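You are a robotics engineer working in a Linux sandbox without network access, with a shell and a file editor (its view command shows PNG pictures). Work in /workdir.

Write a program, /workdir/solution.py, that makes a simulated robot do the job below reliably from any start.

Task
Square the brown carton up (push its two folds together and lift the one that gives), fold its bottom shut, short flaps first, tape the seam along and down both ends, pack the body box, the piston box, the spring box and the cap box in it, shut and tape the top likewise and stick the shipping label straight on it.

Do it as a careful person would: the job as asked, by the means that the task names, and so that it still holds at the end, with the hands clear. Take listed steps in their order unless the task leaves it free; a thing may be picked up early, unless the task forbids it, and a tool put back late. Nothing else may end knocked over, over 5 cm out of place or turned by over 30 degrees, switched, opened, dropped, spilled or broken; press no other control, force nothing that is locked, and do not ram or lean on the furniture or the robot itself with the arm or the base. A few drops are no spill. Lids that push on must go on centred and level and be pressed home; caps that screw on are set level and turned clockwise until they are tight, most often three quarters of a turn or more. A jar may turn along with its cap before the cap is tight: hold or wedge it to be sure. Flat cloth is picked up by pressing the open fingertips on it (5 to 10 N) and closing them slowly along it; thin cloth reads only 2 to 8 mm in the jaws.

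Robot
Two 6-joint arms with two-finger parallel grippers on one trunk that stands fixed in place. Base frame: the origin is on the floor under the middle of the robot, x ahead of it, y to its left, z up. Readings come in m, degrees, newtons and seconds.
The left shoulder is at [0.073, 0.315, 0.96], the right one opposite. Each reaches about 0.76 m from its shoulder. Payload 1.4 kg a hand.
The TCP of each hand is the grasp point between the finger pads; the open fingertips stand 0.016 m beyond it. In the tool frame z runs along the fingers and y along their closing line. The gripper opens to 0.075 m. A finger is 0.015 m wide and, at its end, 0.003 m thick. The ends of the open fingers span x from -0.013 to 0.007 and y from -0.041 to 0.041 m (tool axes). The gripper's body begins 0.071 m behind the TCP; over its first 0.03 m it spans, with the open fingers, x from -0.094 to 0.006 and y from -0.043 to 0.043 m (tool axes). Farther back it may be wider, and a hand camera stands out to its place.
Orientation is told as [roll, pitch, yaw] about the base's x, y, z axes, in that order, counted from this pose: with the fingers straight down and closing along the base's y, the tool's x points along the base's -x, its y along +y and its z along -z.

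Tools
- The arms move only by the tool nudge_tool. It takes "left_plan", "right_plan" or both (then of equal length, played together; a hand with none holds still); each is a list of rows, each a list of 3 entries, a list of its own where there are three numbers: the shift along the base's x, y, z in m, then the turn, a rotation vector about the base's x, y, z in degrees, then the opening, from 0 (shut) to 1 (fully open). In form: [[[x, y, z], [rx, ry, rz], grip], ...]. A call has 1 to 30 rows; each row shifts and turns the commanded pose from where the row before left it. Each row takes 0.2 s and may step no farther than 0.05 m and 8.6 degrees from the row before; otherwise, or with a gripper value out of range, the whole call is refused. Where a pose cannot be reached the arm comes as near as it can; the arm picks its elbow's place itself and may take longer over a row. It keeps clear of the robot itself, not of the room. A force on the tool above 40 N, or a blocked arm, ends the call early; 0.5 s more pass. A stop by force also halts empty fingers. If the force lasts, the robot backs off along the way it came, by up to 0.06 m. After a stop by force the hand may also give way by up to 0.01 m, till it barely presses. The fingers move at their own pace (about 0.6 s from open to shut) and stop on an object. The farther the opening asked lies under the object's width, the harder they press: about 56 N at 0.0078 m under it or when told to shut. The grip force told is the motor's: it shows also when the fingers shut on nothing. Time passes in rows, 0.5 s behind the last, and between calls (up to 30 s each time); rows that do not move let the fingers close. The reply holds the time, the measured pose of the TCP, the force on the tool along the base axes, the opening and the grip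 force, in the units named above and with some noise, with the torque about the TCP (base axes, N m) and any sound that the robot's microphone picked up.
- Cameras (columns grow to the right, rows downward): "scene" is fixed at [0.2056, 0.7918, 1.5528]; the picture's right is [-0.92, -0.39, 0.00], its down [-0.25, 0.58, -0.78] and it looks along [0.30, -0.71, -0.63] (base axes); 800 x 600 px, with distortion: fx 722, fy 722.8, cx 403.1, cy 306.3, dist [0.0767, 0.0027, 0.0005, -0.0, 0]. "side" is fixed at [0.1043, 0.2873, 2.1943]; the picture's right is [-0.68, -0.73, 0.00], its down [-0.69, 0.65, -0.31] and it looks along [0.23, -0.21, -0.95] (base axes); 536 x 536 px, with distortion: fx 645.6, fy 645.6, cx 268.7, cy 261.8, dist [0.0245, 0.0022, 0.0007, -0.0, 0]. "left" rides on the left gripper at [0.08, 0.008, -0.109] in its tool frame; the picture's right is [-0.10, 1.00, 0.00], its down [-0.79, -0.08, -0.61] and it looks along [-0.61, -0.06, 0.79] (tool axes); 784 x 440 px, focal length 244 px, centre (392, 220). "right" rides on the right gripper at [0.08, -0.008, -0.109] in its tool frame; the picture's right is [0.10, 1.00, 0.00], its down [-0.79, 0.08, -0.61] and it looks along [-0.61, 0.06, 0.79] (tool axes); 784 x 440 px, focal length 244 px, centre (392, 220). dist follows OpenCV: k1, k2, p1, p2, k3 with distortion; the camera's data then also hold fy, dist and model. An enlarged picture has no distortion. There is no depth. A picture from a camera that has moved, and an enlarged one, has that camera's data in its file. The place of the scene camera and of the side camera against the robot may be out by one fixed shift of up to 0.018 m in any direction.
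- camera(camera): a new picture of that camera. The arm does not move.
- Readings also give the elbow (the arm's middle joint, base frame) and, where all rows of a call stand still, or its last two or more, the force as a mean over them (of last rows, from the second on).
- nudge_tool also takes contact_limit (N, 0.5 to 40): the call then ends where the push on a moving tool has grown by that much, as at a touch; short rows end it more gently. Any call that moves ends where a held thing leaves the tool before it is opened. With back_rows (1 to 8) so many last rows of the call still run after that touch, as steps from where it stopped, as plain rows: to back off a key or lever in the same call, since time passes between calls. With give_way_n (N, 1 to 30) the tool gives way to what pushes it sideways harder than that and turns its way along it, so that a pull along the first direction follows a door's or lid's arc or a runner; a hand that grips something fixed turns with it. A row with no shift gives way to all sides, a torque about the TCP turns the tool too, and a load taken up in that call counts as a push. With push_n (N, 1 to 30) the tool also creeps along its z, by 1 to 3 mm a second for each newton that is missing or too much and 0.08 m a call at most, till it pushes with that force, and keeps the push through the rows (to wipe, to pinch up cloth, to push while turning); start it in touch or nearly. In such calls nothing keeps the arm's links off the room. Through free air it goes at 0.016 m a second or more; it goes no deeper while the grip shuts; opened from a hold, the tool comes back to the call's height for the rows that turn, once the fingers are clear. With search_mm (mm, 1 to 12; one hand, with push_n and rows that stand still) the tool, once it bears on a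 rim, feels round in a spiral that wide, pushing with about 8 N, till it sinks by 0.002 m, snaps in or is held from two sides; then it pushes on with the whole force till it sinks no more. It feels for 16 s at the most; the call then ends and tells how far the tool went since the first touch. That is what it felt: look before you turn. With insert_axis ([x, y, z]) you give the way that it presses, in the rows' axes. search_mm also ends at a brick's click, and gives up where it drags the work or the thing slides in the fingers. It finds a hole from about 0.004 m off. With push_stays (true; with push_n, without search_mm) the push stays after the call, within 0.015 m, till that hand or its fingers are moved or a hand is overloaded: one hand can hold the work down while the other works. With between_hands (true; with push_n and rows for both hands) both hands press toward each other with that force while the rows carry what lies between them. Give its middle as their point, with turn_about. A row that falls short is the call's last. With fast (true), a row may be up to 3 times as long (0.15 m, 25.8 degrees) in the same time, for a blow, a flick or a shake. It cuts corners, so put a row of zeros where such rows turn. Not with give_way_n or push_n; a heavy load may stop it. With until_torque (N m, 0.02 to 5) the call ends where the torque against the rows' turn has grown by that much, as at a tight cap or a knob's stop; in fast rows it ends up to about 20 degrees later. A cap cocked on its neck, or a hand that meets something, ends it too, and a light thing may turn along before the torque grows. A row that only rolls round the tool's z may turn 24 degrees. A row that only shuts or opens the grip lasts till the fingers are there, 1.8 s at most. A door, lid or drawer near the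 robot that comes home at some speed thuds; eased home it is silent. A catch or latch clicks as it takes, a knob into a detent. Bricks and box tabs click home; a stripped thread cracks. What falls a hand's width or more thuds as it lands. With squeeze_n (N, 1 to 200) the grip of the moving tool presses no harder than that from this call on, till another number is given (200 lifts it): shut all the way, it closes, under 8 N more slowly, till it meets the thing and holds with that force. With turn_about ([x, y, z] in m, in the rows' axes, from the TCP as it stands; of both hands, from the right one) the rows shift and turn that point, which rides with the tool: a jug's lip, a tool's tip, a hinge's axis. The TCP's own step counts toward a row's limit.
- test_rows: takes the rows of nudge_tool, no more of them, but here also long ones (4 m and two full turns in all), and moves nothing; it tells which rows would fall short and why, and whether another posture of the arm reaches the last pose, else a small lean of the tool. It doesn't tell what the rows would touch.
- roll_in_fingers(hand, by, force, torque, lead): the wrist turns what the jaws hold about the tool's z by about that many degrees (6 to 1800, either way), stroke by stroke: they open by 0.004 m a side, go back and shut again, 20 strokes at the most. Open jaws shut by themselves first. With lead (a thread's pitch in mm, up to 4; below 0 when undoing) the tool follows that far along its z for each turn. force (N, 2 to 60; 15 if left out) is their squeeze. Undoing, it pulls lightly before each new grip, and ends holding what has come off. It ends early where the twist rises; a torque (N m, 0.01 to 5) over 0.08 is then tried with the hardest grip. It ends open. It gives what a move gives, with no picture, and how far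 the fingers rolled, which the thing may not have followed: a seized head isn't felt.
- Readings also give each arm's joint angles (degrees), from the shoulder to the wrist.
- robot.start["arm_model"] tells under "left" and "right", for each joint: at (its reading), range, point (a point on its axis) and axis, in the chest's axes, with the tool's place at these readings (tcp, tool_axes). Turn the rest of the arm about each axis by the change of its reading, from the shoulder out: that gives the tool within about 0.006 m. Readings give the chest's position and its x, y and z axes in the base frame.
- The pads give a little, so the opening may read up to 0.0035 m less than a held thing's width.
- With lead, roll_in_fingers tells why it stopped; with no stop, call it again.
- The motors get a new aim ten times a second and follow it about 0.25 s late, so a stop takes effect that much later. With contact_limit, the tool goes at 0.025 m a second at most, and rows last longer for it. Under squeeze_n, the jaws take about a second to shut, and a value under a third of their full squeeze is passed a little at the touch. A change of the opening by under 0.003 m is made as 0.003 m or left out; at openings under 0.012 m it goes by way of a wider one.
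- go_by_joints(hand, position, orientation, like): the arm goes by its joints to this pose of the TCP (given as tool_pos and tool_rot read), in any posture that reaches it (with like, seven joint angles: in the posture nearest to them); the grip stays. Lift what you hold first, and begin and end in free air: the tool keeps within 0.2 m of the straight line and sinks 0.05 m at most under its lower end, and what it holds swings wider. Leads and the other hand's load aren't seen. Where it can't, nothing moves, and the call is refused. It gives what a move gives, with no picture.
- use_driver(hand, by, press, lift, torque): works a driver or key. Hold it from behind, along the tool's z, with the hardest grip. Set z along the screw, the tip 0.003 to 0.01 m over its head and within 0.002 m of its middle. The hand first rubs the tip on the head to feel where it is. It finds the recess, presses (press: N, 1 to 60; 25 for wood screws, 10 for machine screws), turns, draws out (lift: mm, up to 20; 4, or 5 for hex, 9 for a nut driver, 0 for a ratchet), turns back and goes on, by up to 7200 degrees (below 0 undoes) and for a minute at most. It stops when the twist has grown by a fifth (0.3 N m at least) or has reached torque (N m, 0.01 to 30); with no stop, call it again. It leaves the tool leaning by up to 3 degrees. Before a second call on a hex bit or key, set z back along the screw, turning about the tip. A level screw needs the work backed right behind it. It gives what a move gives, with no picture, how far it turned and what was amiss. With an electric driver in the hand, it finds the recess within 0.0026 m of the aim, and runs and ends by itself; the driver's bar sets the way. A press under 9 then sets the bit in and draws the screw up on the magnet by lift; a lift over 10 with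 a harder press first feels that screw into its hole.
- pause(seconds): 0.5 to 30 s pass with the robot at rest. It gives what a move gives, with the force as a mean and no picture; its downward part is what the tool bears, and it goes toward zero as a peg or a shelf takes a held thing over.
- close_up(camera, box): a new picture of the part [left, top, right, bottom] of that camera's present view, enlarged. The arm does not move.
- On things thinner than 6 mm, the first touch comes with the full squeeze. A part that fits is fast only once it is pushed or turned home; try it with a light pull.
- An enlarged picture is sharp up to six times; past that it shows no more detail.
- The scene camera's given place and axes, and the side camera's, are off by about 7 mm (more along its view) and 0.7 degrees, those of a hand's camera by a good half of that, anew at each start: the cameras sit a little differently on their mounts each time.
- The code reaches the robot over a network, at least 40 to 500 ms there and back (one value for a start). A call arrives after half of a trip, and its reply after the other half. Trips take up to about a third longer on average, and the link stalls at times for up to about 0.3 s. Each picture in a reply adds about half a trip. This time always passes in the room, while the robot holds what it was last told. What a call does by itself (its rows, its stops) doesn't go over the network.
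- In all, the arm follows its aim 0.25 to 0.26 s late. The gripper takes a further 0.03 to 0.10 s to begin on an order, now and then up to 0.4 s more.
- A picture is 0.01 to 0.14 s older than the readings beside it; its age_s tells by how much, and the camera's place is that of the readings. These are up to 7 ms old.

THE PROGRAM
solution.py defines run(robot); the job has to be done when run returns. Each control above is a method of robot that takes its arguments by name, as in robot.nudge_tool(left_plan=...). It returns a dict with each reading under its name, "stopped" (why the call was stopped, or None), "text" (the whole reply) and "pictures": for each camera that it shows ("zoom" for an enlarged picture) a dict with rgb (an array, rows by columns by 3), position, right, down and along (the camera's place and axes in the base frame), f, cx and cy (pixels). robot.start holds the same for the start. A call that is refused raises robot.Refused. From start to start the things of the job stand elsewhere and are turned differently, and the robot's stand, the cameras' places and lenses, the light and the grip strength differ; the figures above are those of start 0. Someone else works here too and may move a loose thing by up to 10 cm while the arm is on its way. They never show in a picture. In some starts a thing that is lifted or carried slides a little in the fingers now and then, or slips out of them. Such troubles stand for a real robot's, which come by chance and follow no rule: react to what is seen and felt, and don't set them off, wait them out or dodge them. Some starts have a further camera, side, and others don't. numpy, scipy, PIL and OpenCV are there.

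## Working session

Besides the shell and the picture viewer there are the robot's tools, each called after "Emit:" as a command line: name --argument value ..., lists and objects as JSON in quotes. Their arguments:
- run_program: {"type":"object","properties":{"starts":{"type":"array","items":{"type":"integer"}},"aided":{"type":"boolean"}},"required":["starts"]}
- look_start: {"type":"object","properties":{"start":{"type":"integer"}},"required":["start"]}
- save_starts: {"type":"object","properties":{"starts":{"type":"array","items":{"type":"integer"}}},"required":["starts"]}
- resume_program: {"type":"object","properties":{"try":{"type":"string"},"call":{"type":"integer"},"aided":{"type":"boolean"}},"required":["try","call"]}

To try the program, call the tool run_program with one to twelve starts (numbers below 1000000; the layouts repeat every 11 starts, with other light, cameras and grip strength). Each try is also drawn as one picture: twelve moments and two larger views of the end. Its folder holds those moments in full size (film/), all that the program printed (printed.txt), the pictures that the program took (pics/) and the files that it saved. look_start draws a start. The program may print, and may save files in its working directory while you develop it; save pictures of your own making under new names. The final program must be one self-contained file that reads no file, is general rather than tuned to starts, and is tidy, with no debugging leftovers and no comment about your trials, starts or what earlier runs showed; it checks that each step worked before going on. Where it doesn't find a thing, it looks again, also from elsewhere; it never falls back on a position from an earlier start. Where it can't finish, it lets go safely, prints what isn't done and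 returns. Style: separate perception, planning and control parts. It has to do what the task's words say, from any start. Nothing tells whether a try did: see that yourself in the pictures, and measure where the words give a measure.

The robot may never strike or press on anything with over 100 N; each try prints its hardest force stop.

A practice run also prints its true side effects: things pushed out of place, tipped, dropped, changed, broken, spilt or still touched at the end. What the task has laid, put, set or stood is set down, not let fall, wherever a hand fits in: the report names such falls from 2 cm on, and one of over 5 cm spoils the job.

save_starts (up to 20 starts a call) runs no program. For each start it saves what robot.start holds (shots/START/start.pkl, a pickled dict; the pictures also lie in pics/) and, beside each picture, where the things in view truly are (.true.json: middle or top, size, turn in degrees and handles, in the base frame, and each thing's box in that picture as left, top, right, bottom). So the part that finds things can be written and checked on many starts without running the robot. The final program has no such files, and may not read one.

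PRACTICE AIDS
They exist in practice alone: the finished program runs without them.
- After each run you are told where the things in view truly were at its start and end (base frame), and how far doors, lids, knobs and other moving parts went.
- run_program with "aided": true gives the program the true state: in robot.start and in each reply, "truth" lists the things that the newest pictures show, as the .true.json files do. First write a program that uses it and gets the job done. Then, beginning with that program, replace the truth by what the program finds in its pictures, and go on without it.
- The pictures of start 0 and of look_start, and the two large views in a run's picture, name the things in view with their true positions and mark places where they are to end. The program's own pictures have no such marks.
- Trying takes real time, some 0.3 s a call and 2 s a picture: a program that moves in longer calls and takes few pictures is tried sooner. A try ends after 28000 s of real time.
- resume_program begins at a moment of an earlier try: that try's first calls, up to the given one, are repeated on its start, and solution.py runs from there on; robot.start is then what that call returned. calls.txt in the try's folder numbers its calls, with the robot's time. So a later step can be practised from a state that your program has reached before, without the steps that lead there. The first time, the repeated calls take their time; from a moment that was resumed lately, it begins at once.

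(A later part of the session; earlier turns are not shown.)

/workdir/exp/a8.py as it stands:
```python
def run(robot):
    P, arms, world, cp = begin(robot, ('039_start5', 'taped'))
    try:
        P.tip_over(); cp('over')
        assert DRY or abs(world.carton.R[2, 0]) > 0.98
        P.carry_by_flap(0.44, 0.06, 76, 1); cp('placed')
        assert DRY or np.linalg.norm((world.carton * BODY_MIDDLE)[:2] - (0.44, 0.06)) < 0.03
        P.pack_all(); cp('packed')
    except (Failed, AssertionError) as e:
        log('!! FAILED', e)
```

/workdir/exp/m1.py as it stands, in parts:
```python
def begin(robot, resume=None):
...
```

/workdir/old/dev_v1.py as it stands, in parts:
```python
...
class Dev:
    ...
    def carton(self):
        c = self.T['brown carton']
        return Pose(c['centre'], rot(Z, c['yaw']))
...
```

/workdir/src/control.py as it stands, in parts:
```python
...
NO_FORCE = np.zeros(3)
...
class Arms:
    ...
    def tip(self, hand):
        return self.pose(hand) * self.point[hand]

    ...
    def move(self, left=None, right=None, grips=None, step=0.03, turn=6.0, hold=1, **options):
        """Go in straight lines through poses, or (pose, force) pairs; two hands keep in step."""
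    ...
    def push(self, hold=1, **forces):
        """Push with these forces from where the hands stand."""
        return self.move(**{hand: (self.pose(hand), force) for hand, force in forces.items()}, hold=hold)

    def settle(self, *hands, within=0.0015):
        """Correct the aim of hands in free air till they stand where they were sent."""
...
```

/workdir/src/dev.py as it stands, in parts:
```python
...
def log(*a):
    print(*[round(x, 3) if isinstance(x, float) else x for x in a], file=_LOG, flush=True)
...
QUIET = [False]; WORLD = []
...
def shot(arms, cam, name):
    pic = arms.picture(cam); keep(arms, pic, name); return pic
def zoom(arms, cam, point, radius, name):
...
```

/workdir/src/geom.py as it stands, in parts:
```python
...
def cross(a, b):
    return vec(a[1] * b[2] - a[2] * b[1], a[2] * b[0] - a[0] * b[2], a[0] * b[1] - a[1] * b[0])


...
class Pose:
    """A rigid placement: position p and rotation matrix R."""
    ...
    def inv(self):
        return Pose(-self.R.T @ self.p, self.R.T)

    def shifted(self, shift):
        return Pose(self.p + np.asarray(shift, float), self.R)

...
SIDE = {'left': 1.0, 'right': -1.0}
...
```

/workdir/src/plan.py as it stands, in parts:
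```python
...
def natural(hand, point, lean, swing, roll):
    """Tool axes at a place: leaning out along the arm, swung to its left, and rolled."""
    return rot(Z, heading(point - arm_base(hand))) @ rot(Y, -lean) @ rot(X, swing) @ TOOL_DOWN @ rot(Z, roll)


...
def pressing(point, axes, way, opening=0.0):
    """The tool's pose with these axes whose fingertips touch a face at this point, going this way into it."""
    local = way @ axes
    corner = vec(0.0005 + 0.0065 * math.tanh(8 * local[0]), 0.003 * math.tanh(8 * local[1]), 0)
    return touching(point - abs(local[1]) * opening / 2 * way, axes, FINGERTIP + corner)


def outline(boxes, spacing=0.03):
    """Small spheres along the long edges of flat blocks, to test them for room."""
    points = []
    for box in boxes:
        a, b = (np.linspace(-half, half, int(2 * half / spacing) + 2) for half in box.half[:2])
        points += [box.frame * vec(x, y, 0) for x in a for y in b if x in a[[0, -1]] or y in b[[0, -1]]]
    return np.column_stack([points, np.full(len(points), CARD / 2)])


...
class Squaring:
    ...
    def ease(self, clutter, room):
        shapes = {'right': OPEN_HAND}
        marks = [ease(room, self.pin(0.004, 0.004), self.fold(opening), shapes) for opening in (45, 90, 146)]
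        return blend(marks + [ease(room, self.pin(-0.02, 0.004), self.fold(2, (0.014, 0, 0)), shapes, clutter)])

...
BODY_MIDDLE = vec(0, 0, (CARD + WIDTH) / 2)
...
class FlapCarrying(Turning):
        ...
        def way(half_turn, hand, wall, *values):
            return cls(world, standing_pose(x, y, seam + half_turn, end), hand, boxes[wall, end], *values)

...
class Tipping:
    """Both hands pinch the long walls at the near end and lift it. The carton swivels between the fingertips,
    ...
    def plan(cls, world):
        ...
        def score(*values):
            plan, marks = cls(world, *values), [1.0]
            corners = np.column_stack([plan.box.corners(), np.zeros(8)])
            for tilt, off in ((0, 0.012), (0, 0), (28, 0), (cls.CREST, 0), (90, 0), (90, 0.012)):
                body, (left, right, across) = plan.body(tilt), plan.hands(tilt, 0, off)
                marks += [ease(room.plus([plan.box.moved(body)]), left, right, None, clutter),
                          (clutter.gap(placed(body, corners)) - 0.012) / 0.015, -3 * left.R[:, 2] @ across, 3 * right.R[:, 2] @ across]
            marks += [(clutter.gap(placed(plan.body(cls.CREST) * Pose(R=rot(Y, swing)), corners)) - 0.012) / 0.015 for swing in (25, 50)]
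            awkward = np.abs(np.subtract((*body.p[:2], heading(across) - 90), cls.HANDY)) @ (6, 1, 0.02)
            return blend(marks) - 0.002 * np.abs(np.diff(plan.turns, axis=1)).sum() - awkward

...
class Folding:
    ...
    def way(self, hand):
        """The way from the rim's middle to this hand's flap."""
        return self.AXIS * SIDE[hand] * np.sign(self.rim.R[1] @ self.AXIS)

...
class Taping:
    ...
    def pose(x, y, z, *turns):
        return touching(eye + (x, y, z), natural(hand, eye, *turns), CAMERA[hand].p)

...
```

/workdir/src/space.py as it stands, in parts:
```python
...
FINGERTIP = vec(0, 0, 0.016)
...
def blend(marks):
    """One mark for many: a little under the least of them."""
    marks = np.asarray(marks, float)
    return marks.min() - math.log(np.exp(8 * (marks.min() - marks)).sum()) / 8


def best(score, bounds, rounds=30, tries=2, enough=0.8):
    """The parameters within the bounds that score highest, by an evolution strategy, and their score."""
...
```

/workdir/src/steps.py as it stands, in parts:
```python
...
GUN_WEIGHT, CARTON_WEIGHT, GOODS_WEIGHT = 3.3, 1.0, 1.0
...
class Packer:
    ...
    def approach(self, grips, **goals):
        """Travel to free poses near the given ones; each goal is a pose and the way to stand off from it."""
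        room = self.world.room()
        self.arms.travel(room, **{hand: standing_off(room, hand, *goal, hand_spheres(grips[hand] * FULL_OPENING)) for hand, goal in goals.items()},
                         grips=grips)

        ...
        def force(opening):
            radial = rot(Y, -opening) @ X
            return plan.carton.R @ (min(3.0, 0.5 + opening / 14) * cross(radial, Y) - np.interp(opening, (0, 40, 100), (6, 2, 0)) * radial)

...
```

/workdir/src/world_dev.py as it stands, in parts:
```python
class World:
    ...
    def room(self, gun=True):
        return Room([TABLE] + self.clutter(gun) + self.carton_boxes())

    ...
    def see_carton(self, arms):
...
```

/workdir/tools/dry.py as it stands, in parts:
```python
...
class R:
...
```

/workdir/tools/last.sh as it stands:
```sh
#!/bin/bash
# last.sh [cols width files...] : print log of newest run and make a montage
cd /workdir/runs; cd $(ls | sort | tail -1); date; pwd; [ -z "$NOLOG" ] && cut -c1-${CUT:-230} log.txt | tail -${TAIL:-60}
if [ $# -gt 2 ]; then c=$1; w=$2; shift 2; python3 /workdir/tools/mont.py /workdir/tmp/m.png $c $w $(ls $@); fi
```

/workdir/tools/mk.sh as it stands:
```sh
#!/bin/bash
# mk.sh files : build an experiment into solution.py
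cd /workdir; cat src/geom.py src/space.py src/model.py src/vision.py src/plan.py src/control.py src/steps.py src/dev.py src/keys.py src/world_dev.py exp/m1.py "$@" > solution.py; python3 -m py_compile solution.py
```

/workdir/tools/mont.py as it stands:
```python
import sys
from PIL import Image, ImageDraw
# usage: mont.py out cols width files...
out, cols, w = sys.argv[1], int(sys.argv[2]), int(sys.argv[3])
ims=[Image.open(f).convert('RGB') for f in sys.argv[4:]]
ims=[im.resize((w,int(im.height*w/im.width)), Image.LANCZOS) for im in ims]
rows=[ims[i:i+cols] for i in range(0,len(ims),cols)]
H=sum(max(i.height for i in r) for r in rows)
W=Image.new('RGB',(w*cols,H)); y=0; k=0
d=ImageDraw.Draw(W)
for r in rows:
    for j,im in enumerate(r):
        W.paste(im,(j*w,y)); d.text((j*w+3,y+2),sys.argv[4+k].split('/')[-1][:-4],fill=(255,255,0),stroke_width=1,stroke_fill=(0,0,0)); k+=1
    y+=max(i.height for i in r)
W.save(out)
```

Emit:
resume_program --try "039_start5" --call 260 --aided true

```text
start 5: the program ran to its end; ended at 463 s after 16 calls; force stops 0; side effects: none; picture: runs/043_start5/film.png
truly, at the start (base frame, m): brown carton middle [0.545, 0.173, 0.742], turned -88.0 degrees; body box middle [0.437, 0.437, 0.762], turned -88.0 degrees; brown carton inside top [0.503, 0.172, 0.818], turned -88.0 degrees; piston box middle [0.437, 0.349, 0.762], turned -93.0 degrees; spring box middle [0.559, 0.437, 0.762], turned -91.0 degrees; cap box middle [0.559, 0.349, 0.762], turned -87.0 degrees; shipping label middle [0.433, -0.351, 0.815], turned -106.0 degrees; brown carton back bottom flap middle [0.464, 0.021, 0.751], turned to 0.0 degrees (shut 90.0, open 0.0); brown carton right bottom flap middle [0.468, -0.009, 0.744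], turned to -0.0 degrees (shut 90.0, open 0.0); brown carton front bottom flap middle [0.459, 0.171, 0.742], turned to 0.0 degrees (shut 90.0, open 0.0); brown carton left bottom flap middle [0.462, 0.201, 0.748], turned to 0.0 degrees (shut 90.0, open 0.0); brown carton back wall middle [0.55, 0.023, 0.751], turned to 178.0 degrees (shut 90.0, open 0.0); brown carton left wall middle [0.544, 0.203, 0.748], turned to 2.0 degrees (shut 90.0, open 0.0); red tape gun middle [0.538, -0.175, 0.769], turned -2.0 degrees; grey goods tray middle [0.498, 0.393, 0.745], turned -90.0 degrees; brown carton back top flap middle [0.636, 0.026, 0.751], turned to 0.0 degrees (shut 90.0, open 0.0)
truly, at the end (base frame, m): brown carton middle [0.471, -0.052, 0.864], turned -18.0 degrees; body box middle [0.437, 0.437, 0.762], turned -88.0 degrees; brown carton inside top [0.495, 0.022, 0.906], turned -18.0 degrees; piston box middle [0.437, 0.349, 0.762], turned -93.0 degrees; spring box middle [0.559, 0.437, 0.762], turned -91.0 degrees; cap box middle [0.559, 0.349, 0.762], turned -87.0 degrees; shipping label middle [0.433, -0.351, 0.815], turned -106.0 degrees; brown carton front bottom flap middle [0.483, -0.015, 0.912], turned to 90.2 degrees (shut 90.0, open 0.0); brown carton right bottom flap middle [0.562, 0.001, 0.908], turned to 89.9 degrees (shut 90.0, open 0.0); brown carton back bottom flap middle [0.51, 0.057, 0.912], turned to 90.1 degrees (shut 90.0, open 0.0); brown carton right wall middle [0.598, -0.011, 0.864], turned to 88.5 degrees (shut 90.0, open 0.0); brown carton back wall middle [0.522, 0.094, 0.864], turned to 91.5 degrees (shut 90.0, open 0.0); brown carton left bottom flap middle [0.431, 0.041, 0.908], turned to 89.9 degrees (shut 90.0, open 0.0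); brown carton front top flap middle [0.471, -0.051, 0.778], turned to 0.2 degrees (shut 90.0, open 0.0); brown carton left wall middle [0.395, 0.054, 0.864], turned to 88.5 degrees (shut 90.0, open 0.0); brown carton right top flap middle [0.598, -0.012, 0.782], turned to 0.0 degrees (shut 90.0, open 0.0)
truly, parts that move: brown carton back bottom flap turns from 90 (shut) to 0 (open) degrees: 0 at the start, 0 to 90.2 on the way, 90.1 at the end; brown carton right bottom flap turns from 90 (shut) to 0 (open) degrees: -0 at the start, -0 to 89.9 on the way, 89.9 at the end; brown carton front bottom flap turns from 90 (shut) to 0 (open) degrees: 0 at the start, 0 to 90.2 on the way, 90.2 at the end; brown carton left bottom flap turns from 90 (shut) to 0 (open) degrees: 0 at the start, 0 to 89.9 on the way, 89.9 at the end; brown carton back wall turns from 90 (shut) to 0 (open) degrees: 178 at the start, 91.5 to 178 on the way, 91.5 at the end; brown carton left wall turns from 90 (shut) to 0 (open) degrees: 2 at the start, 2 to 88.5 on the way, 88.5 at the end; brown carton back top flap turns from 90 (shut) to 0 (open) degrees: 0 at the start, 0 to 2 on the way, 1.1 at the end; brown carton front top flap turns from 90 (shut) to 0 (open) degrees: -0.1 at the start, -0.1 to 0.2 on the way, 0.2 at the end
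```

```bash
cd /workdir/runs; cd $(ls | sort | tail -1); pwd; grep -v " settle \| take_goo " log.txt | cut -c1-170 | head -120
```

```text
/workdir/runs/043_start5
   plan tip [ 46.63 -47.06 -92.01  54.86 -45.54 -97.29  67.73  27.85  67.41  67.94  32.21  74.61   0.06   0.05 -20.37] 0.838
261 approach t443 L 450 147 874 e -4 0 -2/-0 1 0 F 1 0 0 w0 | R 374 -84 876 e 1 -3 1/-0 0 -0 F 1 0 -0 w0
262 pinch t444 L 447 132 858 e -1 1 -3/0 0 0 F 1 0 0 w0 | R 378 -68 858 e -1 -3 -2/0 1 0 F 1 -1 1 w0
265 pinch t447 L 444 120 862 e -2 -3 1/0 0 -0 F 1 0 -1 w0 | R 385 -56 863 e 3 1 2/0 -1 -0 F -1 -1 1 w0
266 pinch t448 L 443 119 863 e -2 -5 2/-0 1 -1 F 2 7 -1 w0 | R 386 -55 862 e 4 2 1/0 -0 -0 F -3 -7 1 w0
267 pinch t452 L 471 121 944 e -20 -19 7/-3 3 -4 F -0 0 0 w0 | R 411 -17 952 e 14 8 18/1 -6 -1 F 0 0 -1 w0
   carton [ 0.448 -0.05   0.863] x [ 0.91 -0.41 -0.  ] y [-0.  0. -1.] open 88 kb=90 fb=90 lb=90 rb=90 n 10 fit 0.0016
      want [ 0.462 -0.043  0.902] [ 0.744 -0.444 -0.5  ] [-0.429  0.256 -0.866]
269 pinch t455 L 506 129 970 e -23 -25 7/-4 3 -5 F -2 -0 -1 w0 | R 432 9 975 e 18 6 16/1 -6 -3 F -2 -1 1 w0
   carton [ 0.448 -0.05   0.863] x [ 0.91 -0.41 -0.  ] y [-0.  0. -1.] open 88 kb=90 fb=90 lb=90 rb=90 n 10 fit 0.0016
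      want [ 0.458 -0.01   0.899] [ 0.419 -0.357 -0.835] [-0.636  0.541 -0.551]
271 pinch t458 L 588 44 939 e -32 -33 12/-4 3 -6 F -4 -0 1 w0 | R 514 -61 940 e 12 10 16/0 -5 -1 F -1 -0 0 w0
   carton [ 0.448 -0.05   0.863] x [ 0.91 -0.41  0.  ] y [ 0. -0. -1.] open 88 kb=90 fb=90 lb=90 rb=90 n 10 fit 0.0018
      want [ 0.52  -0.062  0.849] [ 0. -0. -1.] [-0.762  0.648 -0.   ]
273 pinch t460 L 588 44 930 e -31 -34 11/-4 4 -6 F -1 0 1 w0 | R 514 -61 930 e 13 10 14/0 -5 -1 F 0 -0 0 w0
274 pinch t462 L 625 86 930 e -1 -1 6/-0 0 -0 F -1 -0 0 w0 | R 496 -78 923 e 3 2 3/-0 -1 0 F 0 0 -1 w0
275 withdraw t463 L 637 99 946 e -1 -1 6/-0 -0 -0 F -2 0 0 w0 | R 482 -93 937 e 2 2 1/-0 -1 0 F 1 0 -1 w0
   carton [ 0.471 -0.052  0.863] x [ 0.95 -0.31  0.  ] y [ 0. -0. -1.] open 88 kb=90 fb=90 lb=90 rb=90 n 10 fit 0.0016
== checkpoint over call 276
!! FAILED 
```

```bash
cd /workdir; cat > exp/a9.py <<'E'
def run(robot):
    P, arms, world, cp = begin(robot, ('039_start5', 'taped'))
    plan, _ = Tipping.plan(world)
    def pinch(stages, squeeze=8.0, **pace):
        hands = [plan.hands(*stage) for stage in stages]
        arms.move([(left, -squeeze * across) for left, _, across in hands], [(right, squeeze * across) for _, right, across in hands], **pace)
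    def show():
        world.see_carton(arms); C = (world.carton * Pose(BODY_MIDDLE)).inv(); log('      tips', *[(1000 * (C * arms.tip(h))).round() for h in SIDE])
    left, right, across = plan.hands(0)
    P.approach({'left': 0, 'right': 0}, left=(left, 0.015 * Z + 0.025 * across), right=(right, 0.015 * Z - 0.025 * across))
    pinch([(0, 0, 0.008)], 0, step=0.015)
    arms.settle('left', 'right', within=0.002)
    pinch([(0,)], 1.5, step=0.004)
    pinch([(0,)]); show()
    arms.load = {hand: (FINGERTIP, CARTON_WEIGHT / 2) for hand in SIDE}
    for tilt in (2, 4, 7, 10, 14, 18, 24):
        pinch([(tilt,)], step=0.006); show()
        if tilt in (4, 14): zoom(arms, 'scene', arms.tip('left'), 0.12, 'z%d' % tilt); shot(arms, 'left', 'zl%d' % tilt)
E
tools/mk.sh exp/a9.py; python3 tools/dry.py 5 | cut -c1-170
```

```text
start 5 calls 27 t 19
```

Emit:
resume_program --try "039_start5" --call 260 --aided true

```text
start 5: the program ran to its end; ended at 460 s after 26 calls; force stops 0; side effects: none; picture: runs/044_start5/film.png
truly, at the start (base frame, m): brown carton middle [0.545, 0.173, 0.742], turned -88.0 degrees; body box middle [0.437, 0.437, 0.762], turned -88.0 degrees; brown carton inside top [0.503, 0.172, 0.818], turned -88.0 degrees; piston box middle [0.437, 0.349, 0.762], turned -93.0 degrees; spring box middle [0.559, 0.437, 0.762], turned -91.0 degrees; cap box middle [0.559, 0.349, 0.762], turned -87.0 degrees; shipping label middle [0.433, -0.351, 0.815], turned -106.0 degrees; brown carton back bottom flap middle [0.464, 0.021, 0.751], turned to 0.0 degrees (shut 90.0, open 0.0); brown carton right bottom flap middle [0.468, -0.009, 0.744], turned to -0.0 degrees (shut 90.0, open 0.0); brown carton front bottom flap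 middle [0.459, 0.171, 0.742], turned to 0.0 degrees (shut 90.0, open 0.0); brown carton left bottom flap middle [0.462, 0.201, 0.748], turned to 0.0 degrees (shut 90.0, open 0.0); brown carton back wall middle [0.55, 0.023, 0.751], turned to 178.0 degrees (shut 90.0, open 0.0); brown carton left wall middle [0.544, 0.203, 0.748], turned to 2.0 degrees (shut 90.0, open 0.0); red tape gun middle [0.538, -0.175, 0.769], turned -2.0 degrees; grey goods tray middle [0.498, 0.393, 0.745], turned -90.0 degrees; brown carton back top flap middle [0.636, 0.026, 0.751], turned to 0.0 degrees (shut 90.0, open 0.0)
truly, at the end (base frame, m): brown carton middle [0.447, -0.05, 0.864], turned -24.0 degrees; body box middle [0.437, 0.437, 0.762], turned -88.0 degrees; brown carton inside top [0.479, 0.02, 0.906], turned -24.0 degrees; piston box middle [0.437, 0.349, 0.762], turned -93.0 degrees; spring box middle [0.559, 0.437, 0.762], turned -91.0 degrees; cap box middle [0.559, 0.349, 0.762], turned -87.0 degrees; shipping label middle [0.433, -0.351, 0.815], turned -106.0 degrees; brown carton front bottom flap middle [0.463, -0.015, 0.912], turned to 90.2 degrees (shut 90.0, open 0.0); brown carton back bottom flap middle [0.498, 0.054, 0.912], turned to 90.1 degrees (shut 90.0, open 0.0); brown carton left bottom flap middle [0.417, 0.047, 0.908], turned to 89.9 degrees (shut 90.0, open 0.0); brown carton back wall middle [0.514, 0.089, 0.864], turned to 91.5 degrees (shut 90.0, open 0.0); brown carton left wall middle [0.383, 0.064, 0.864], turned to 88.5 degrees (shut 90.0, open 0.0); brown carton right bottom flap middle [0.543, -0.008, 0.908], turned to 89.9 degrees (shut 90.0, open 0.0); brown carton back top flap middle [0.513, 0.088, 0.778], turned to 0.9 degrees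 (shut 90.0, open 0.0); brown carton front top flap middle [0.447, -0.05, 0.778], turned to 0.1 degrees (shut 90.0, open 0.0); brown carton left top flap middle [0.383, 0.064, 0.782], turned to -0.0 degrees (shut 90.0, open 0.0)
truly, parts that move: brown carton back bottom flap turns from 90 (shut) to 0 (open) degrees: 0 at the start, 0 to 90.2 on the way, 90.1 at the end; brown carton right bottom flap turns from 90 (shut) to 0 (open) degrees: -0 at the start, -0 to 89.9 on the way, 89.9 at the end; brown carton front bottom flap turns from 90 (shut) to 0 (open) degrees: 0 at the start, 0 to 90.2 on the way, 90.2 at the end; brown carton left bottom flap turns from 90 (shut) to 0 (open) degrees: 0 at the start, 0 to 89.9 on the way, 89.9 at the end; brown carton back wall turns from 90 (shut) to 0 (open) degrees: 178 at the start, 91.5 to 178 on the way, 91.5 at the end; brown carton left wall turns from 90 (shut) to 0 (open) degrees: 2 at the start, 2 to 88.5 on the way, 88.5 at the end; brown carton back top flap turns from 90 (shut) to 0 (open) degrees: 0 at the start, 0 to 2 on the way, 0.9 at the end; brown carton front top flap turns from 90 (shut) to 0 (open) degrees: -0.1 at the start, -0.1 to 0.1 on the way, 0.1 at the end
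```

```bash
cd /workdir; TAIL=40 CUT=150 tools/last.sh 2 640 'z*.png'
```

```text
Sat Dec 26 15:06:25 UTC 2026
/workdir/runs/044_start5
   plan tip [ 46.63 -47.06 -92.01  54.86 -45.54 -97.29  67.73  27.85  67.41  67.94  32.21  74.61   0.06   0.05 -20.37] 0.838
261 approach t444 L 452 147 874 e -2 0 -1/0 0 -0 F 0 -0 0 w0 | R 374 -83 877 e 1 -3 1/0 -0 -0 F 2 0 -1 w0
262 pinch t445 L 448 132 859 e -0 2 -2/0 0 0 F 1 0 0 w0 | R 379 -67 858 e -1 -3 -2/-0 0 -0 F 1 -1 1 w0
263 settle t446 L 446 130 860 e -1 -0 -1/0 0 0 F 0 0 -0 w0 | R 380 -64 861 e 1 0 0/0 0 -0 F -1 -1 1 w0
264 settle t447 L 448 130 862 e 1 -0 1/0 -0 -0 F 2 1 -1 w0
265 pinch t448 L 443 120 862 e -2 -3 1/0 -0 -0 F -0 -0 -0 w0 | R 383 -55 862 e 1 2 2/0 -0 -0 F -1 -0 0 w0
266 pinch t449 L 442 118 863 e -3 -5 2/-0 0 -1 F 1 6 0 w0 | R 384 -55 862 e 2 2 1/0 -0 -0 F -3 -6 1 w0
   carton [ 0.455 -0.065  0.864] x [ 0.94 -0.34  0.  ] y [ 0. -0. -1.] open 88 kb=90 fb=90 lb=90 rb=90 kt=2 n 9 fit 0.0020
      tips [-69.   7.  77.] [-69.   7. -77.]
268 pinch t451 L 444 119 867 e -4 -5 0/-0 1 -1 F 3 7 -1 w0 | R 387 -53 874 e 4 1 7/1 -2 -0 F -4 -7 -1 w0
   carton [ 0.455 -0.063  0.865] x [ 0.94 -0.34 -0.  ] y [-0.01 -0.01 -1.  ] open 88 kb=90 fb=90 lb=90 rb=90 n 10 fit 0.0018
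      tips [-67.   3.  78.] [-67.  -3. -76.]
270 pinch t452 L 448 120 875 e -3 -5 1/-0 1 -1 F 2 6 -0 w0 | R 389 -52 881 e 6 1 9/1 -2 -0 F -3 -6 -1 w0
   carton [ 0.456 -0.061  0.868] x [ 0.94 -0.34 -0.  ] y [-0.01 -0.03 -1.  ] open 88 kb=90 fb=90 lb=90 rb=90 n 10 fit 0.0018
      tips [-63.  -4.  78.] [-65.  -8. -77.]
275 pinch t454 L 451 123 882 e -5 -5 -0/-0 1 -0 F 2 6 -1 w0 | R 390 -48 890 e 5 2 9/1 -2 -0 F -2 -9 0 w0
   carton [ 0.456 -0.058  0.87 ] x [ 0.94 -0.35 -0.  ] y [-0.02 -0.04 -1.  ] open 88 kb=90 fb=90 lb=90 rb=90 n 10 fit 0.0017
      tips [-61. -12.  78.] [-65. -14. -76.]
277 pinch t455 L 456 124 890 e -5 -5 -1/-0 1 -1 F 2 6 -1 w0 | R 392 -45 899 e 6 1 10/1 -3 -0 F -3 -6 0 w0
   carton [ 0.456 -0.056  0.871] x [ 0.93 -0.36 -0.  ] y [-0.02 -0.05 -1.  ] open 88 kb=90 fb=90 lb=90 rb=90 n 10 fit 0.0018
      tips [-58. -20.  78.] [-63. -23. -76.]
279 pinch t457 L 461 128 901 e -5 -4 -1/-0 1 -1 F 2 5 -1 w0 | R 394 -41 909 e 7 1 10/1 -3 -1 F -3 -7 0 w0
   carton [ 0.454 -0.052  0.872] x [ 0.93 -0.38 -0.  ] y [-0.03 -0.05 -1.  ] open 88 kb=90 fb=90 lb=90 rb=90 n 10 fit 0.0017
      tips [-54. -31.  78.] [-60. -32. -76.]
283 pinch t459 L 468 129 912 e -5 -5 0/-0 1 -1 F 3 6 -0 w0 | R 397 -38 917 e 8 -0 8/1 -2 -1 F -3 -7 -0 w0
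   carton [ 0.451 -0.049  0.871] x [ 0.91 -0.4  -0.  ] y [-0.03 -0.05 -1.  ] open 88 kb=90 fb=90 lb=90 rb=90 n 10 fit 0.0019
      tips [-49. -42.  78.] [-54. -41. -76.]
285 pinch t460 L 464 121 929 e -18 -16 3/-3 4 -3 F 0 1 -0 w0 | R 405 -23 941 e 13 9 19/2 -6 -0 F -0 0 -1 w0
   carton [ 0.447 -0.05   0.863] x [ 0.91 -0.41 -0.  ] y [-0.  0. -1.] open 88 kb=90 fb=90 lb=90 rb=90 n 10 fit 0.0020
      tips [-48. -59.  73.] [-50. -74. -54.]
```

View /workdir/tmp/m.png

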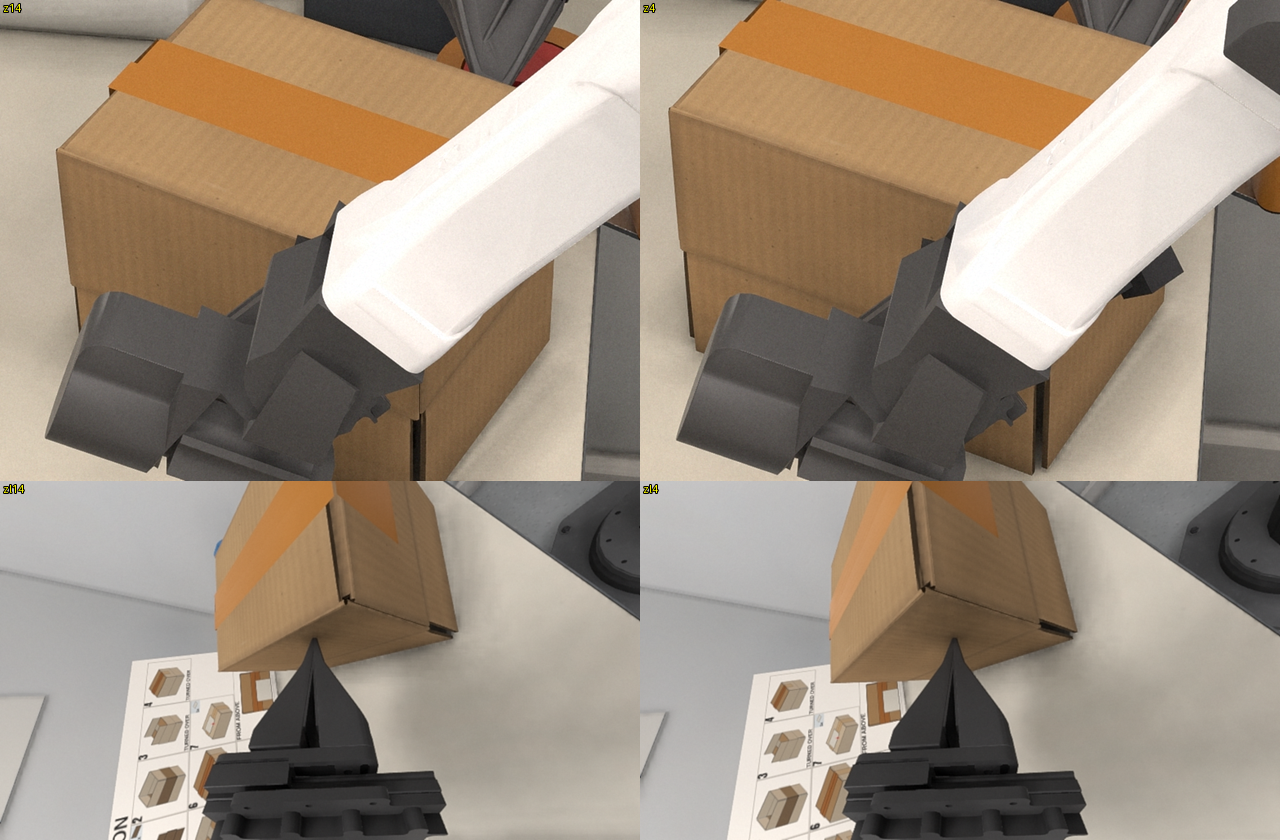

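```bash
cd /workdir; cat > exp/a9.py <<'E'
def run(robot):
    P, arms, world, cp = begin(robot, ('039_start5', 'taped'))
    QUIET[0] = True
    for name, local in (('normal', (0, 0, 1)), ('+x20', (0.34, 0, 0.94)), ('+x45', (0.7, 0, 0.7)), ('-x25', (-0.42, 0, 0.9)), ('y20', (0, 0.34, 0.94)), ('y45', (0, 0.7, 0.7))):
        world.see_carton(arms); room = world.room()
        along = world.carton.R[:, 0] * np.sign(world.carton.R[0, 0]); across = cross(Z, along); c = world.carton * BODY_MIDDLE + 0.015 * Z
        def hands(v, off=0.0, dz=0.0):
            pl, pr = c + (0.079 + off) * across, c - (0.079 + off) * across + dz * Z
            return pressing(pl, natural('left', pl, *v[:3]), -across), pressing(pr, natural('right', pr, *v[3:]), across)
        def score(*v):
            l, r = hands(v); w = across @ r.R; w[1] = abs(w[1])
            return blend([ease(room, l, r), ease(room, *hands(v, 0.012)), 0.5]) - 6 * np.linalg.norm(w - local) - 1.0 * l.R[:, 2] @ across
        v, m = best(score, 2 * [(-15, 100), (-80, 80), (-110, 110)])
        l, r = hands(v); log(name, v.round(), 'R local', (across @ r.R).round(2), 'L local', (-across @ l.R).round(2), m)
        P.approach({'left': 0, 'right': 0}, left=(l, 0.025 * across), right=(r, -0.025 * across))
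        def go(off, f, dz=0.0):
            l, r = hands(v, off, dz); arms.move((l.shifted(dz * Z), -f * across), (r, f * across), step=0.004); return np.array([arms.tip(h)[2] for h in SIDE] + [arms.force(h)[2] / 1000 for h in SIDE])
        go(0.008, 0, 0.004); a = go(0.008, 0); b = go(0.008, 0, -0.012); log('    free', (1000 * (b - a)).round(1))
        go(0.008, 0, 0.004); go(0.008, 0); go(0, 1.5); a = go(0, 10)
        for dz in (-0.006, -0.012, -0.018): log('    ', dz, (1000 * (go(0, 10, dz) - a)).round(1), arms.force('right') @ across)
        arms.push(left=NO_FORCE, right=NO_FORCE); go(0.015, 0)
E
tools/mk.sh exp/a9.py; python3 tools/dry.py 5 | cut -c1-170; grep local tmp/dry/log.txt
```

```text
start 5 calls 85 t 128
normal [ 38. -64.  56.  86.  40.  67.] R local [-0.03  0.05  1.  ] L local [-0.37 -0.15  0.92] 0.993
+x20 [ 44. -66.  20.  78.  21. 110.] R local [0.35 0.05 0.93] L local [-0.19 -0.3   0.94] 1.0
+x45 [ 55. -62. -11.  73.  -2. 109.] R local [0.7  0.   0.71] L local [ 0.02 -0.4   0.92] 1.226
-x25 [ 46. -65.  19.  58.  51.  15.] R local [-0.42  0.    0.91] L local [-0.18 -0.31  0.93] 1.367
y20 [ 49. -62.  -6.  69.  29.  54.] R local [0.   0.34 0.94] L local [-0.02 -0.41  0.91] 1.397
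y45 [ 47. -65.  35.  38.  26.  59.] R local [-0.    0.71  0.71] L local [-0.26 -0.25  0.93] 1.345
```

Emit:
resume_program --try "039_start5" --call 260 --aided true

```text
start 5: the program ran to its end; ended at 574 s after 84 calls; force stops 0; side effects: none; picture: runs/045_start5/film.png
truly, at the start (base frame, m): brown carton middle [0.545, 0.173, 0.742], turned -88.0 degrees; body box middle [0.437, 0.437, 0.762], turned -88.0 degrees; brown carton inside top [0.503, 0.172, 0.818], turned -88.0 degrees; piston box middle [0.437, 0.349, 0.762], turned -93.0 degrees; spring box middle [0.559, 0.437, 0.762], turned -91.0 degrees; cap box middle [0.559, 0.349, 0.762], turned -87.0 degrees; shipping label middle [0.433, -0.351, 0.815], turned -106.0 degrees; brown carton back bottom flap middle [0.464, 0.021, 0.751], turned to 0.0 degrees (shut 90.0, open 0.0); brown carton right bottom flap middle [0.468, -0.009, 0.744], turned to -0.0 degrees (shut 90.0, open 0.0); brown carton front bottom flap middle [0.459, 0.171, 0.742], turned to 0.0 degrees (shut 90.0, open 0.0); brown carton left bottom flap middle [0.462, 0.201, 0.748], turned to 0.0 degrees (shut 90.0, open 0.0); brown carton back wall middle [0.55, 0.023, 0.751], turned to 178.0 degrees (shut 90.0, open 0.0); brown carton left wall middle [0.544, 0.203, 0.748], turned to 2.0 degrees (shut 90.0, open 0.0); red tape gun middle [0.538, -0.175, 0.769], turned -2.0 degrees; grey goods tray middle [0.498, 0.393, 0.745], turned -90.0 degrees; brown carton back top flap middle [0.636, 0.026, 0.751], turned to 0.0 degrees (shut 90.0, open 0.0)
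truly, at the end (base frame, m): brown carton middle [0.457, -0.075, 0.864], turned -19.0 degrees; body box middle [0.437, 0.437, 0.762], turned -88.0 degrees; brown carton inside top [0.481, -0.002, 0.906], turned -19.0 degrees; piston box middle [0.437, 0.349, 0.762], turned -93.0 degrees; spring box middle [0.559, 0.437, 0.762], turned -91.0 degrees; cap box middle [0.559, 0.349, 0.762], turned -87.0 degrees; shipping label middle [0.433, -0.351, 0.815], turned -106.0 degrees; brown carton back wall middle [0.51, 0.069, 0.864], turned to 91.5 degrees (shut 90.0, open 0.0); brown carton front bottom flap middle [0.469, -0.039, 0.912], turned to 90.1 degrees (shut 90.0, open 0.0); brown carton back bottom flap middle [0.498, 0.033, 0.912], turned to 89.9 degrees (shut 90.0, open 0.0); brown carton back top flap middle [0.51, 0.069, 0.778], turned to 1.2 degrees (shut 90.0, open 0.0); brown carton front top flap middle [0.457, -0.075, 0.778], turned to -0.2 degrees (shut 90.0, open 0.0); brown carton left bottom flap middle [0.418, 0.018, 0.908], turned to 89.8 degrees (shut 90.0, open 0.0); brown carton right bottom flap middle [0.549, -0.024, 0.908], turned to 89.8 degrees (shut 90.0, open 0.0); brown carton left wall middle [0.382, 0.032, 0.864], turned to 88.5 degrees (shut 90.0, open 0.0); brown carton right wall middle [0.584, -0.037, 0.864], turned to 88.5 degrees (shut 90.0, open 0.0)
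truly, parts that move: brown carton back bottom flap turns from 90 (shut) to 0 (open) degrees: 0 at the start, 0 to 90.2 on the way, 89.9 at the end; brown carton right bottom flap turns from 90 (shut) to 0 (open) degrees: -0 at the start, -0 to 89.9 on the way, 89.8 at the end; brown carton front bottom flap turns from 90 (shut) to 0 (open) degrees: 0 at the start, 0 to 90.2 on the way, 90.1 at the end; brown carton left bottom flap turns from 90 (shut) to 0 (open) degrees: 0 at the start, 0 to 89.9 on the way, 89.8 at the end; brown carton back wall turns from 90 (shut) to 0 (open) degrees: 178 at the start, 91.5 to 178 on the way, 91.5 at the end; brown carton left wall turns from 90 (shut) to 0 (open) degrees: 2 at the start, 2 to 88.5 on the way, 88.5 at the end; brown carton back top flap turns from 90 (shut) to 0 (open) degrees: 0 at the start, 0 to 2 on the way, 1.2 at the end; brown carton front top flap turns from 90 (shut) to 0 (open) degrees: -0.1 at the start, -0.4 to 0.2 on the way, -0.2 at the end
```

```bash
cd /workdir; TAIL=50 CUT=150 tools/last.sh
```

```text
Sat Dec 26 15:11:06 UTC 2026
/workdir/runs/045_start5
   carton [ 0.455 -0.064  0.863] x [ 0.94 -0.34  0.  ] y [ 0. -0. -1.] open 88 kb=90 fb=90 lb=90 rb=90 kt=2 n 9 fit 0.0018
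normal [ 47. -63.  47.  86.  40.  62.] R local [-0.03  0.05  1.  ] L local [-0.33 -0.21  0.92] 0.999
    free [ -8.9 -13.5   0.2   0. ]
     -0.006 [-12.2  -0.1  -0.8   0.2] -8.51
     -0.012 [-14.9  -0.6  -1.6   1.6] -10.501
     -0.018 [-17.   -0.9  -0.6   4.1] -11.056
   carton [ 0.456 -0.066  0.863] x [ 0.94 -0.33 -0.  ] y [-0. -0. -1.] open 88 kb=90 fb=90 lb=90 rb=90 n 10 fit 0.0019
+x20 [ 42. -65.  10.  78.  23. 110.] R local [0.34 0.04 0.94] L local [-0.15 -0.33  0.93] 1.033
    free [-11.4 -14.    0.8   0.4]
     -0.006 [-11.6  -0.1  -0.3   0.2] -8.558
     -0.012 [-14.3  -0.5   0.9   2.4] -8.851
     -0.018 [-14.6  -0.7   0.5   2.3] -9.989
   carton [ 0.457 -0.068  0.863] x [ 0.94 -0.33  0.  ] y [ 0. -0. -1.] open 88 kb=90 fb=90 lb=90 rb=90 n 10 fit 0.0014
+x45 [ 39. -62.  55.  73.  -1. 108.] R local [0.7  0.01 0.71] L local [-0.37 -0.15  0.92] 1.262
    free [ -7.  -14.   -0.3  -0.5]
     -0.006 [-9.9 -0.  -1.   0.4] -9.966
     -0.012 [-15.6  -0.4  -0.8   1.7] -9.942
     -0.018 [-20.2  -0.6  -1.3   3.5] -10.32
   carton [ 0.458 -0.069  0.863] x [ 0.95 -0.32 -0.  ] y [ 0.  0. -1.] open 88 kb=90 fb=90 lb=90 rb=90 n 10 fit 0.0017
-x25 [ 49. -63. -20.  57.  53.  15.] R local [-0.42 -0.    0.91] L local [ 0.04 -0.37  0.93] 1.367
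    free [ -5.1 -12.    0.8   0.5]
     -0.006 [-0.3 -3.3  1.2 -0.8] -8.032
     -0.012 [ -1.1 -10.7   2.9  -0.9] -10.912
     -0.018 [ -1.1 -17.8   3.3  -0.9] -8.819
   carton [ 0.459 -0.072  0.863] x [ 0.95 -0.3  -0.  ] y [-0. -0. -1.] open 88 kb=90 fb=90 lb=90 rb=90 n 10 fit 0.0014
y20 [ 42. -62.  -1.  63.  45.  85.] R local [-0.    0.34  0.94] L local [-0.11 -0.37  0.92] 1.4
    free [-11.8  -9.4   1.7  -0.2]
     -0.006 [-3.2 -6.5 -0.1 -1.1] -9.407
     -0.012 [-10.7 -12.6   0.   -0.8] -8.368
     -0.018 [-14.  -17.8   0.3  -1.7] -8.758
   carton [ 0.458 -0.074  0.863] x [ 0.95 -0.31  0.  ] y [ 0.  0. -1.] open 88 kb=90 fb=90 lb=90 rb=90 n 10 fit 0.0018
y45 [ 45. -64.  -7.  31.  36.  63.] R local [0.   0.71 0.71] L local [-0.07 -0.35  0.93] 1.361
    free [ -9.3 -12.8   1.8  -1. ]
     -0.006 [-0.8 -0.5  2.4  3.4] -9.048
     -0.012 [-1.1 -1.2  3.7  4.9] -9.986
     -0.018 [ -1.4 -11.    4.    2.2] -7.644
```

```bash
cd /workdir
python3 - <<'E'
s=open('src/plan.py').read()
s=s.replace('''def outline(boxes''','''def gripping(pose, way):
    """How surely a fingertip that presses this way touches with its rubber corner; the other corner is slippery."""
    local = way @ pose.R
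    return min((local[0] - 0.1) / 0.25, (local[2] - 0.4) / 0.25)


def outline(boxes''',1)
s=s.replace("-3 * left.R[:, 2] @ across, 3 * right.R[:, 2] @ across]","gripping(left, -across), gripping(right, across)]")
open('src/plan.py','w').write(s)
E
tools/mk.sh exp/a8.py; python3 tools/dry.py 5 | cut -c1-170; grep "plan \|want" tmp/dry/log.txt | cut -c1-200 | head -6
```

```text
   !! body 368 leave_goods left -0.007
   !! body 369 leave_goods left -0.007
   !! body 443 leave_goods left -0.006
   !! body 444 leave_goods left -0.006
start 5 calls 188 t 276
   plan tip [ 40.57 -50.18 -94.06  55.74 -51.13 -96.29  57.35   7.66 100.16  64.4    2.48  99.51   0.05   0.05  -6.74] 0.477
      want [ 0.468 -0.036  0.902] [ 0.794 -0.347 -0.5  ] [-0.458  0.2   -0.866]
      want [ 0.467 -0.003  0.899] [ 0.492 -0.248 -0.835] [-0.746  0.376 -0.551]
      want [ 0.539 -0.039  0.849] [ 0. -0. -1.] [-0.893  0.45  -0.   ]
   plan flap carry [ -0.003 -33.425   0.031  -0.     -0.015   0.059  24.874] [((180, 'right', 'left', 1), 0.81), ((180, 'right', 'front', -1), 0.22)]
   plan pack piston box (1, 1) [-0.03  22.39   0.05   0.031 14.    -5.73   2.541 -0.011  0.04  -2.643 -1.222 -1.169] 0.508
```

Emit:
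resume_program --try "039_start5" --call 260 --aided true

```text
start 5: the program ran to its end; ended at 463 s after 15 calls; force stops 0; side effects: none; picture: runs/046_start5/film.png
truly, at the start (base frame, m): brown carton middle [0.545, 0.173, 0.742], turned -88.0 degrees; body box middle [0.437, 0.437, 0.762], turned -88.0 degrees; brown carton inside top [0.503, 0.172, 0.818], turned -88.0 degrees; piston box middle [0.437, 0.349, 0.762], turned -93.0 degrees; spring box middle [0.559, 0.437, 0.762], turned -91.0 degrees; cap box middle [0.559, 0.349, 0.762], turned -87.0 degrees; shipping label middle [0.433, -0.351, 0.815], turned -106.0 degrees; brown carton back bottom flap middle [0.464, 0.021, 0.751], turned to 0.0 degrees (shut 90.0, open 0.0); brown carton right bottom flap middle [0.468, -0.009, 0.744], turned to -0.0 degrees (shut 90.0, open 0.0); brown carton front bottom flap middle [0.459, 0.171, 0.742], turned to 0.0 degrees (shut 90.0, open 0.0); brown carton left bottom flap middle [0.462, 0.201, 0.748], turned to 0.0 degrees (shut 90.0, open 0.0); brown carton back wall middle [0.55, 0.023, 0.751], turned to 178.0 degrees (shut 90.0, open 0.0); brown carton left wall middle [0.544, 0.203, 0.748], turned to 2.0 degrees (shut 90.0, open 0.0); red tape gun middle [0.538, -0.175, 0.769], turned -2.0 degrees; grey goods tray middle [0.498, 0.393, 0.745], turned -90.0 degrees; brown carton back top flap middle [0.636, 0.026, 0.751], turned to 0.0 degrees (shut 90.0, open 0.0)
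truly, at the end (base frame, m): brown carton middle [0.455, -0.05, 0.864], turned -22.0 degrees; body box middle [0.437, 0.437, 0.762], turned -88.0 degrees; brown carton inside top [0.484, 0.021, 0.906], turned -22.0 degrees; piston box middle [0.437, 0.349, 0.762], turned -93.0 degrees; spring box middle [0.559, 0.437, 0.762], turned -91.0 degrees; cap box middle [0.559, 0.349, 0.762], turned -87.0 degrees; shipping label middle [0.433, -0.351, 0.815], turned -106.0 degrees; brown carton front bottom flap middle [0.469, -0.015, 0.912], turned to 90.2 degrees (shut 90.0, open 0.0); brown carton right bottom flap middle [0.55, -0.004, 0.908], turned to 89.9 degrees (shut 90.0, open 0.0); brown carton right wall middle [0.585, -0.019, 0.864], turned to 88.5 degrees (shut 90.0, open 0.0); brown carton back bottom flap middle [0.502, 0.056, 0.912], turned to 90.1 degrees (shut 90.0, open 0.0); brown carton back wall middle [0.516, 0.091, 0.864], turned to 91.5 degrees (shut 90.0, open 0.0); brown carton left bottom flap middle [0.422, 0.045, 0.908], turned to 89.9 degrees (shut 90.0, open 0.0); brown carton front top flap middle [0.455, -0.05, 0.778], turned to 0.2 degrees (shut 90.0, open 0.0); brown carton right top flap middle [0.585, -0.019, 0.782], turned to 0.0 degrees (shut 90.0, open 0.0); brown carton left wall middle [0.387, 0.061, 0.864], turned to 88.5 degrees (shut 90.0, open 0.0)
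truly, parts that move: brown carton back bottom flap turns from 90 (shut) to 0 (open) degrees: 0 at the start, 0 to 90.2 on the way, 90.1 at the end; brown carton right bottom flap turns from 90 (shut) to 0 (open) degrees: -0 at the start, -0 to 89.9 on the way, 89.9 at the end; brown carton front bottom flap turns from 90 (shut) to 0 (open) degrees: 0 at the start, 0 to 90.2 on the way, 90.2 at the end; brown carton left bottom flap turns from 90 (shut) to 0 (open) degrees: 0 at the start, 0 to 89.9 on the way, 89.9 at the end; brown carton back wall turns from 90 (shut) to 0 (open) degrees: 178 at the start, 91.5 to 178 on the way, 91.5 at the end; brown carton left wall turns from 90 (shut) to 0 (open) degrees: 2 at the start, 2 to 88.5 on the way, 88.5 at the end; brown carton back top flap turns from 90 (shut) to 0 (open) degrees: 0 at the start, 0 to 2 on the way, 1.3 at the end; brown carton front top flap turns from 90 (shut) to 0 (open) degrees: -0.1 at the start, -0.1 to 0.2 on the way, 0.2 at the end
```

```bash
cd /workdir/runs; cd $(ls | sort | tail -1); pwd; grep -v " settle \| take_goo " log.txt | cut -c1-170 | head -130
```

```text
/workdir/runs/046_start5
   plan tip [ 40.57 -50.18 -94.06  55.74 -51.13 -96.29  57.35   7.66 100.16  64.4    2.48  99.51   0.05   0.05  -6.74] 0.477
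261 approach t444 L 454 148 875 e -1 2 -1/0 0 -0 F 0 0 0 w0 | R 373 -83 874 e 0 -2 -4/-0 1 -0 F 1 0 0 w0
262 pinch t445 L 448 133 858 e -1 2 -3/0 0 0 F 2 1 -0 w0 | R 378 -68 858 e -1 -2 -4/-0 1 -0 F 2 -1 1 w0
264 pinch t447 L 445 119 863 e -1 -4 2/-1 0 -0 F 1 1 0 w0 | R 384 -57 863 e 2 1 0/0 -0 -0 F -1 -1 0 w0
265 pinch t448 L 442 117 863 e -4 -6 3/-1 1 -1 F 2 6 0 w0 | R 384 -55 864 e 2 3 1/0 -0 0 F -4 -7 0 w0
266 pinch t452 L 458 128 945 e -18 -21 10/-3 4 -3 F -1 0 -2 w0 | R 407 -13 968 e 5 15 32/4 -5 2 F -1 -1 -0 w0
   carton [ 0.455 -0.05   0.863] x [ 0.93 -0.38 -0.  ] y [-0.  0. -1.] open 88 kb=90 fb=90 lb=90 rb=90 n 10 fit 0.0020
      want [ 0.468 -0.036  0.902] [ 0.794 -0.347 -0.5  ] [-0.458  0.2   -0.866]
268 pinch t454 L 484 149 972 e -17 -24 11/-4 2 -4 F -1 0 1 w0 | R 424 14 990 e 4 15 29/4 -4 2 F -0 0 0 w0
   carton [ 0.455 -0.05   0.863] x [ 0.93 -0.37 -0.  ] y [-0.  0. -1.] open 88 kb=90 fb=90 lb=90 rb=90 n 10 fit 0.0020
      want [ 0.467 -0.003  0.899] [ 0.492 -0.248 -0.835] [-0.746  0.376 -0.551]
270 pinch t458 L 583 86 936 e -25 -34 10/-3 2 -6 F -2 0 -1 w0 | R 519 -28 953 e -4 24 28/4 -4 4 F -1 -0 1 w0
   carton [ 0.455 -0.05   0.863] x [ 0.93 -0.37  0.  ] y [ 0.  0. -1.] open 88 kb=90 fb=90 lb=90 rb=90 n 10 fit 0.0020
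      want [ 0.539 -0.039  0.849] [ 0. -0. -1.] [-0.893  0.45  -0.   ]
272 pinch t460 L 582 86 925 e -25 -34 7/-3 3 -6 F -1 -0 1 w0 | R 520 -28 942 e -3 24 25/3 -4 4 F 0 -0 1 w0
273 pinch t461 L 610 128 927 e -3 -2 4/-1 0 -1 F -3 -0 1 w0 | R 520 -62 927 e 3 1 5/1 -1 0 F 1 0 -1 w0
274 withdraw t463 L 621 146 940 e -1 -2 2/-0 -0 -0 F -3 -1 0 w0 | R 510 -80 940 e 2 0 3/0 -0 0 F 0 1 -1 w0
   carton [ 0.455 -0.05   0.863] x [ 0.93 -0.37  0.  ] y [ 0. -0. -1.] open 88 kb=90 fb=90 lb=90 rb=90 n 10 fit 0.0021
== checkpoint over call 275
!! FAILED 
```

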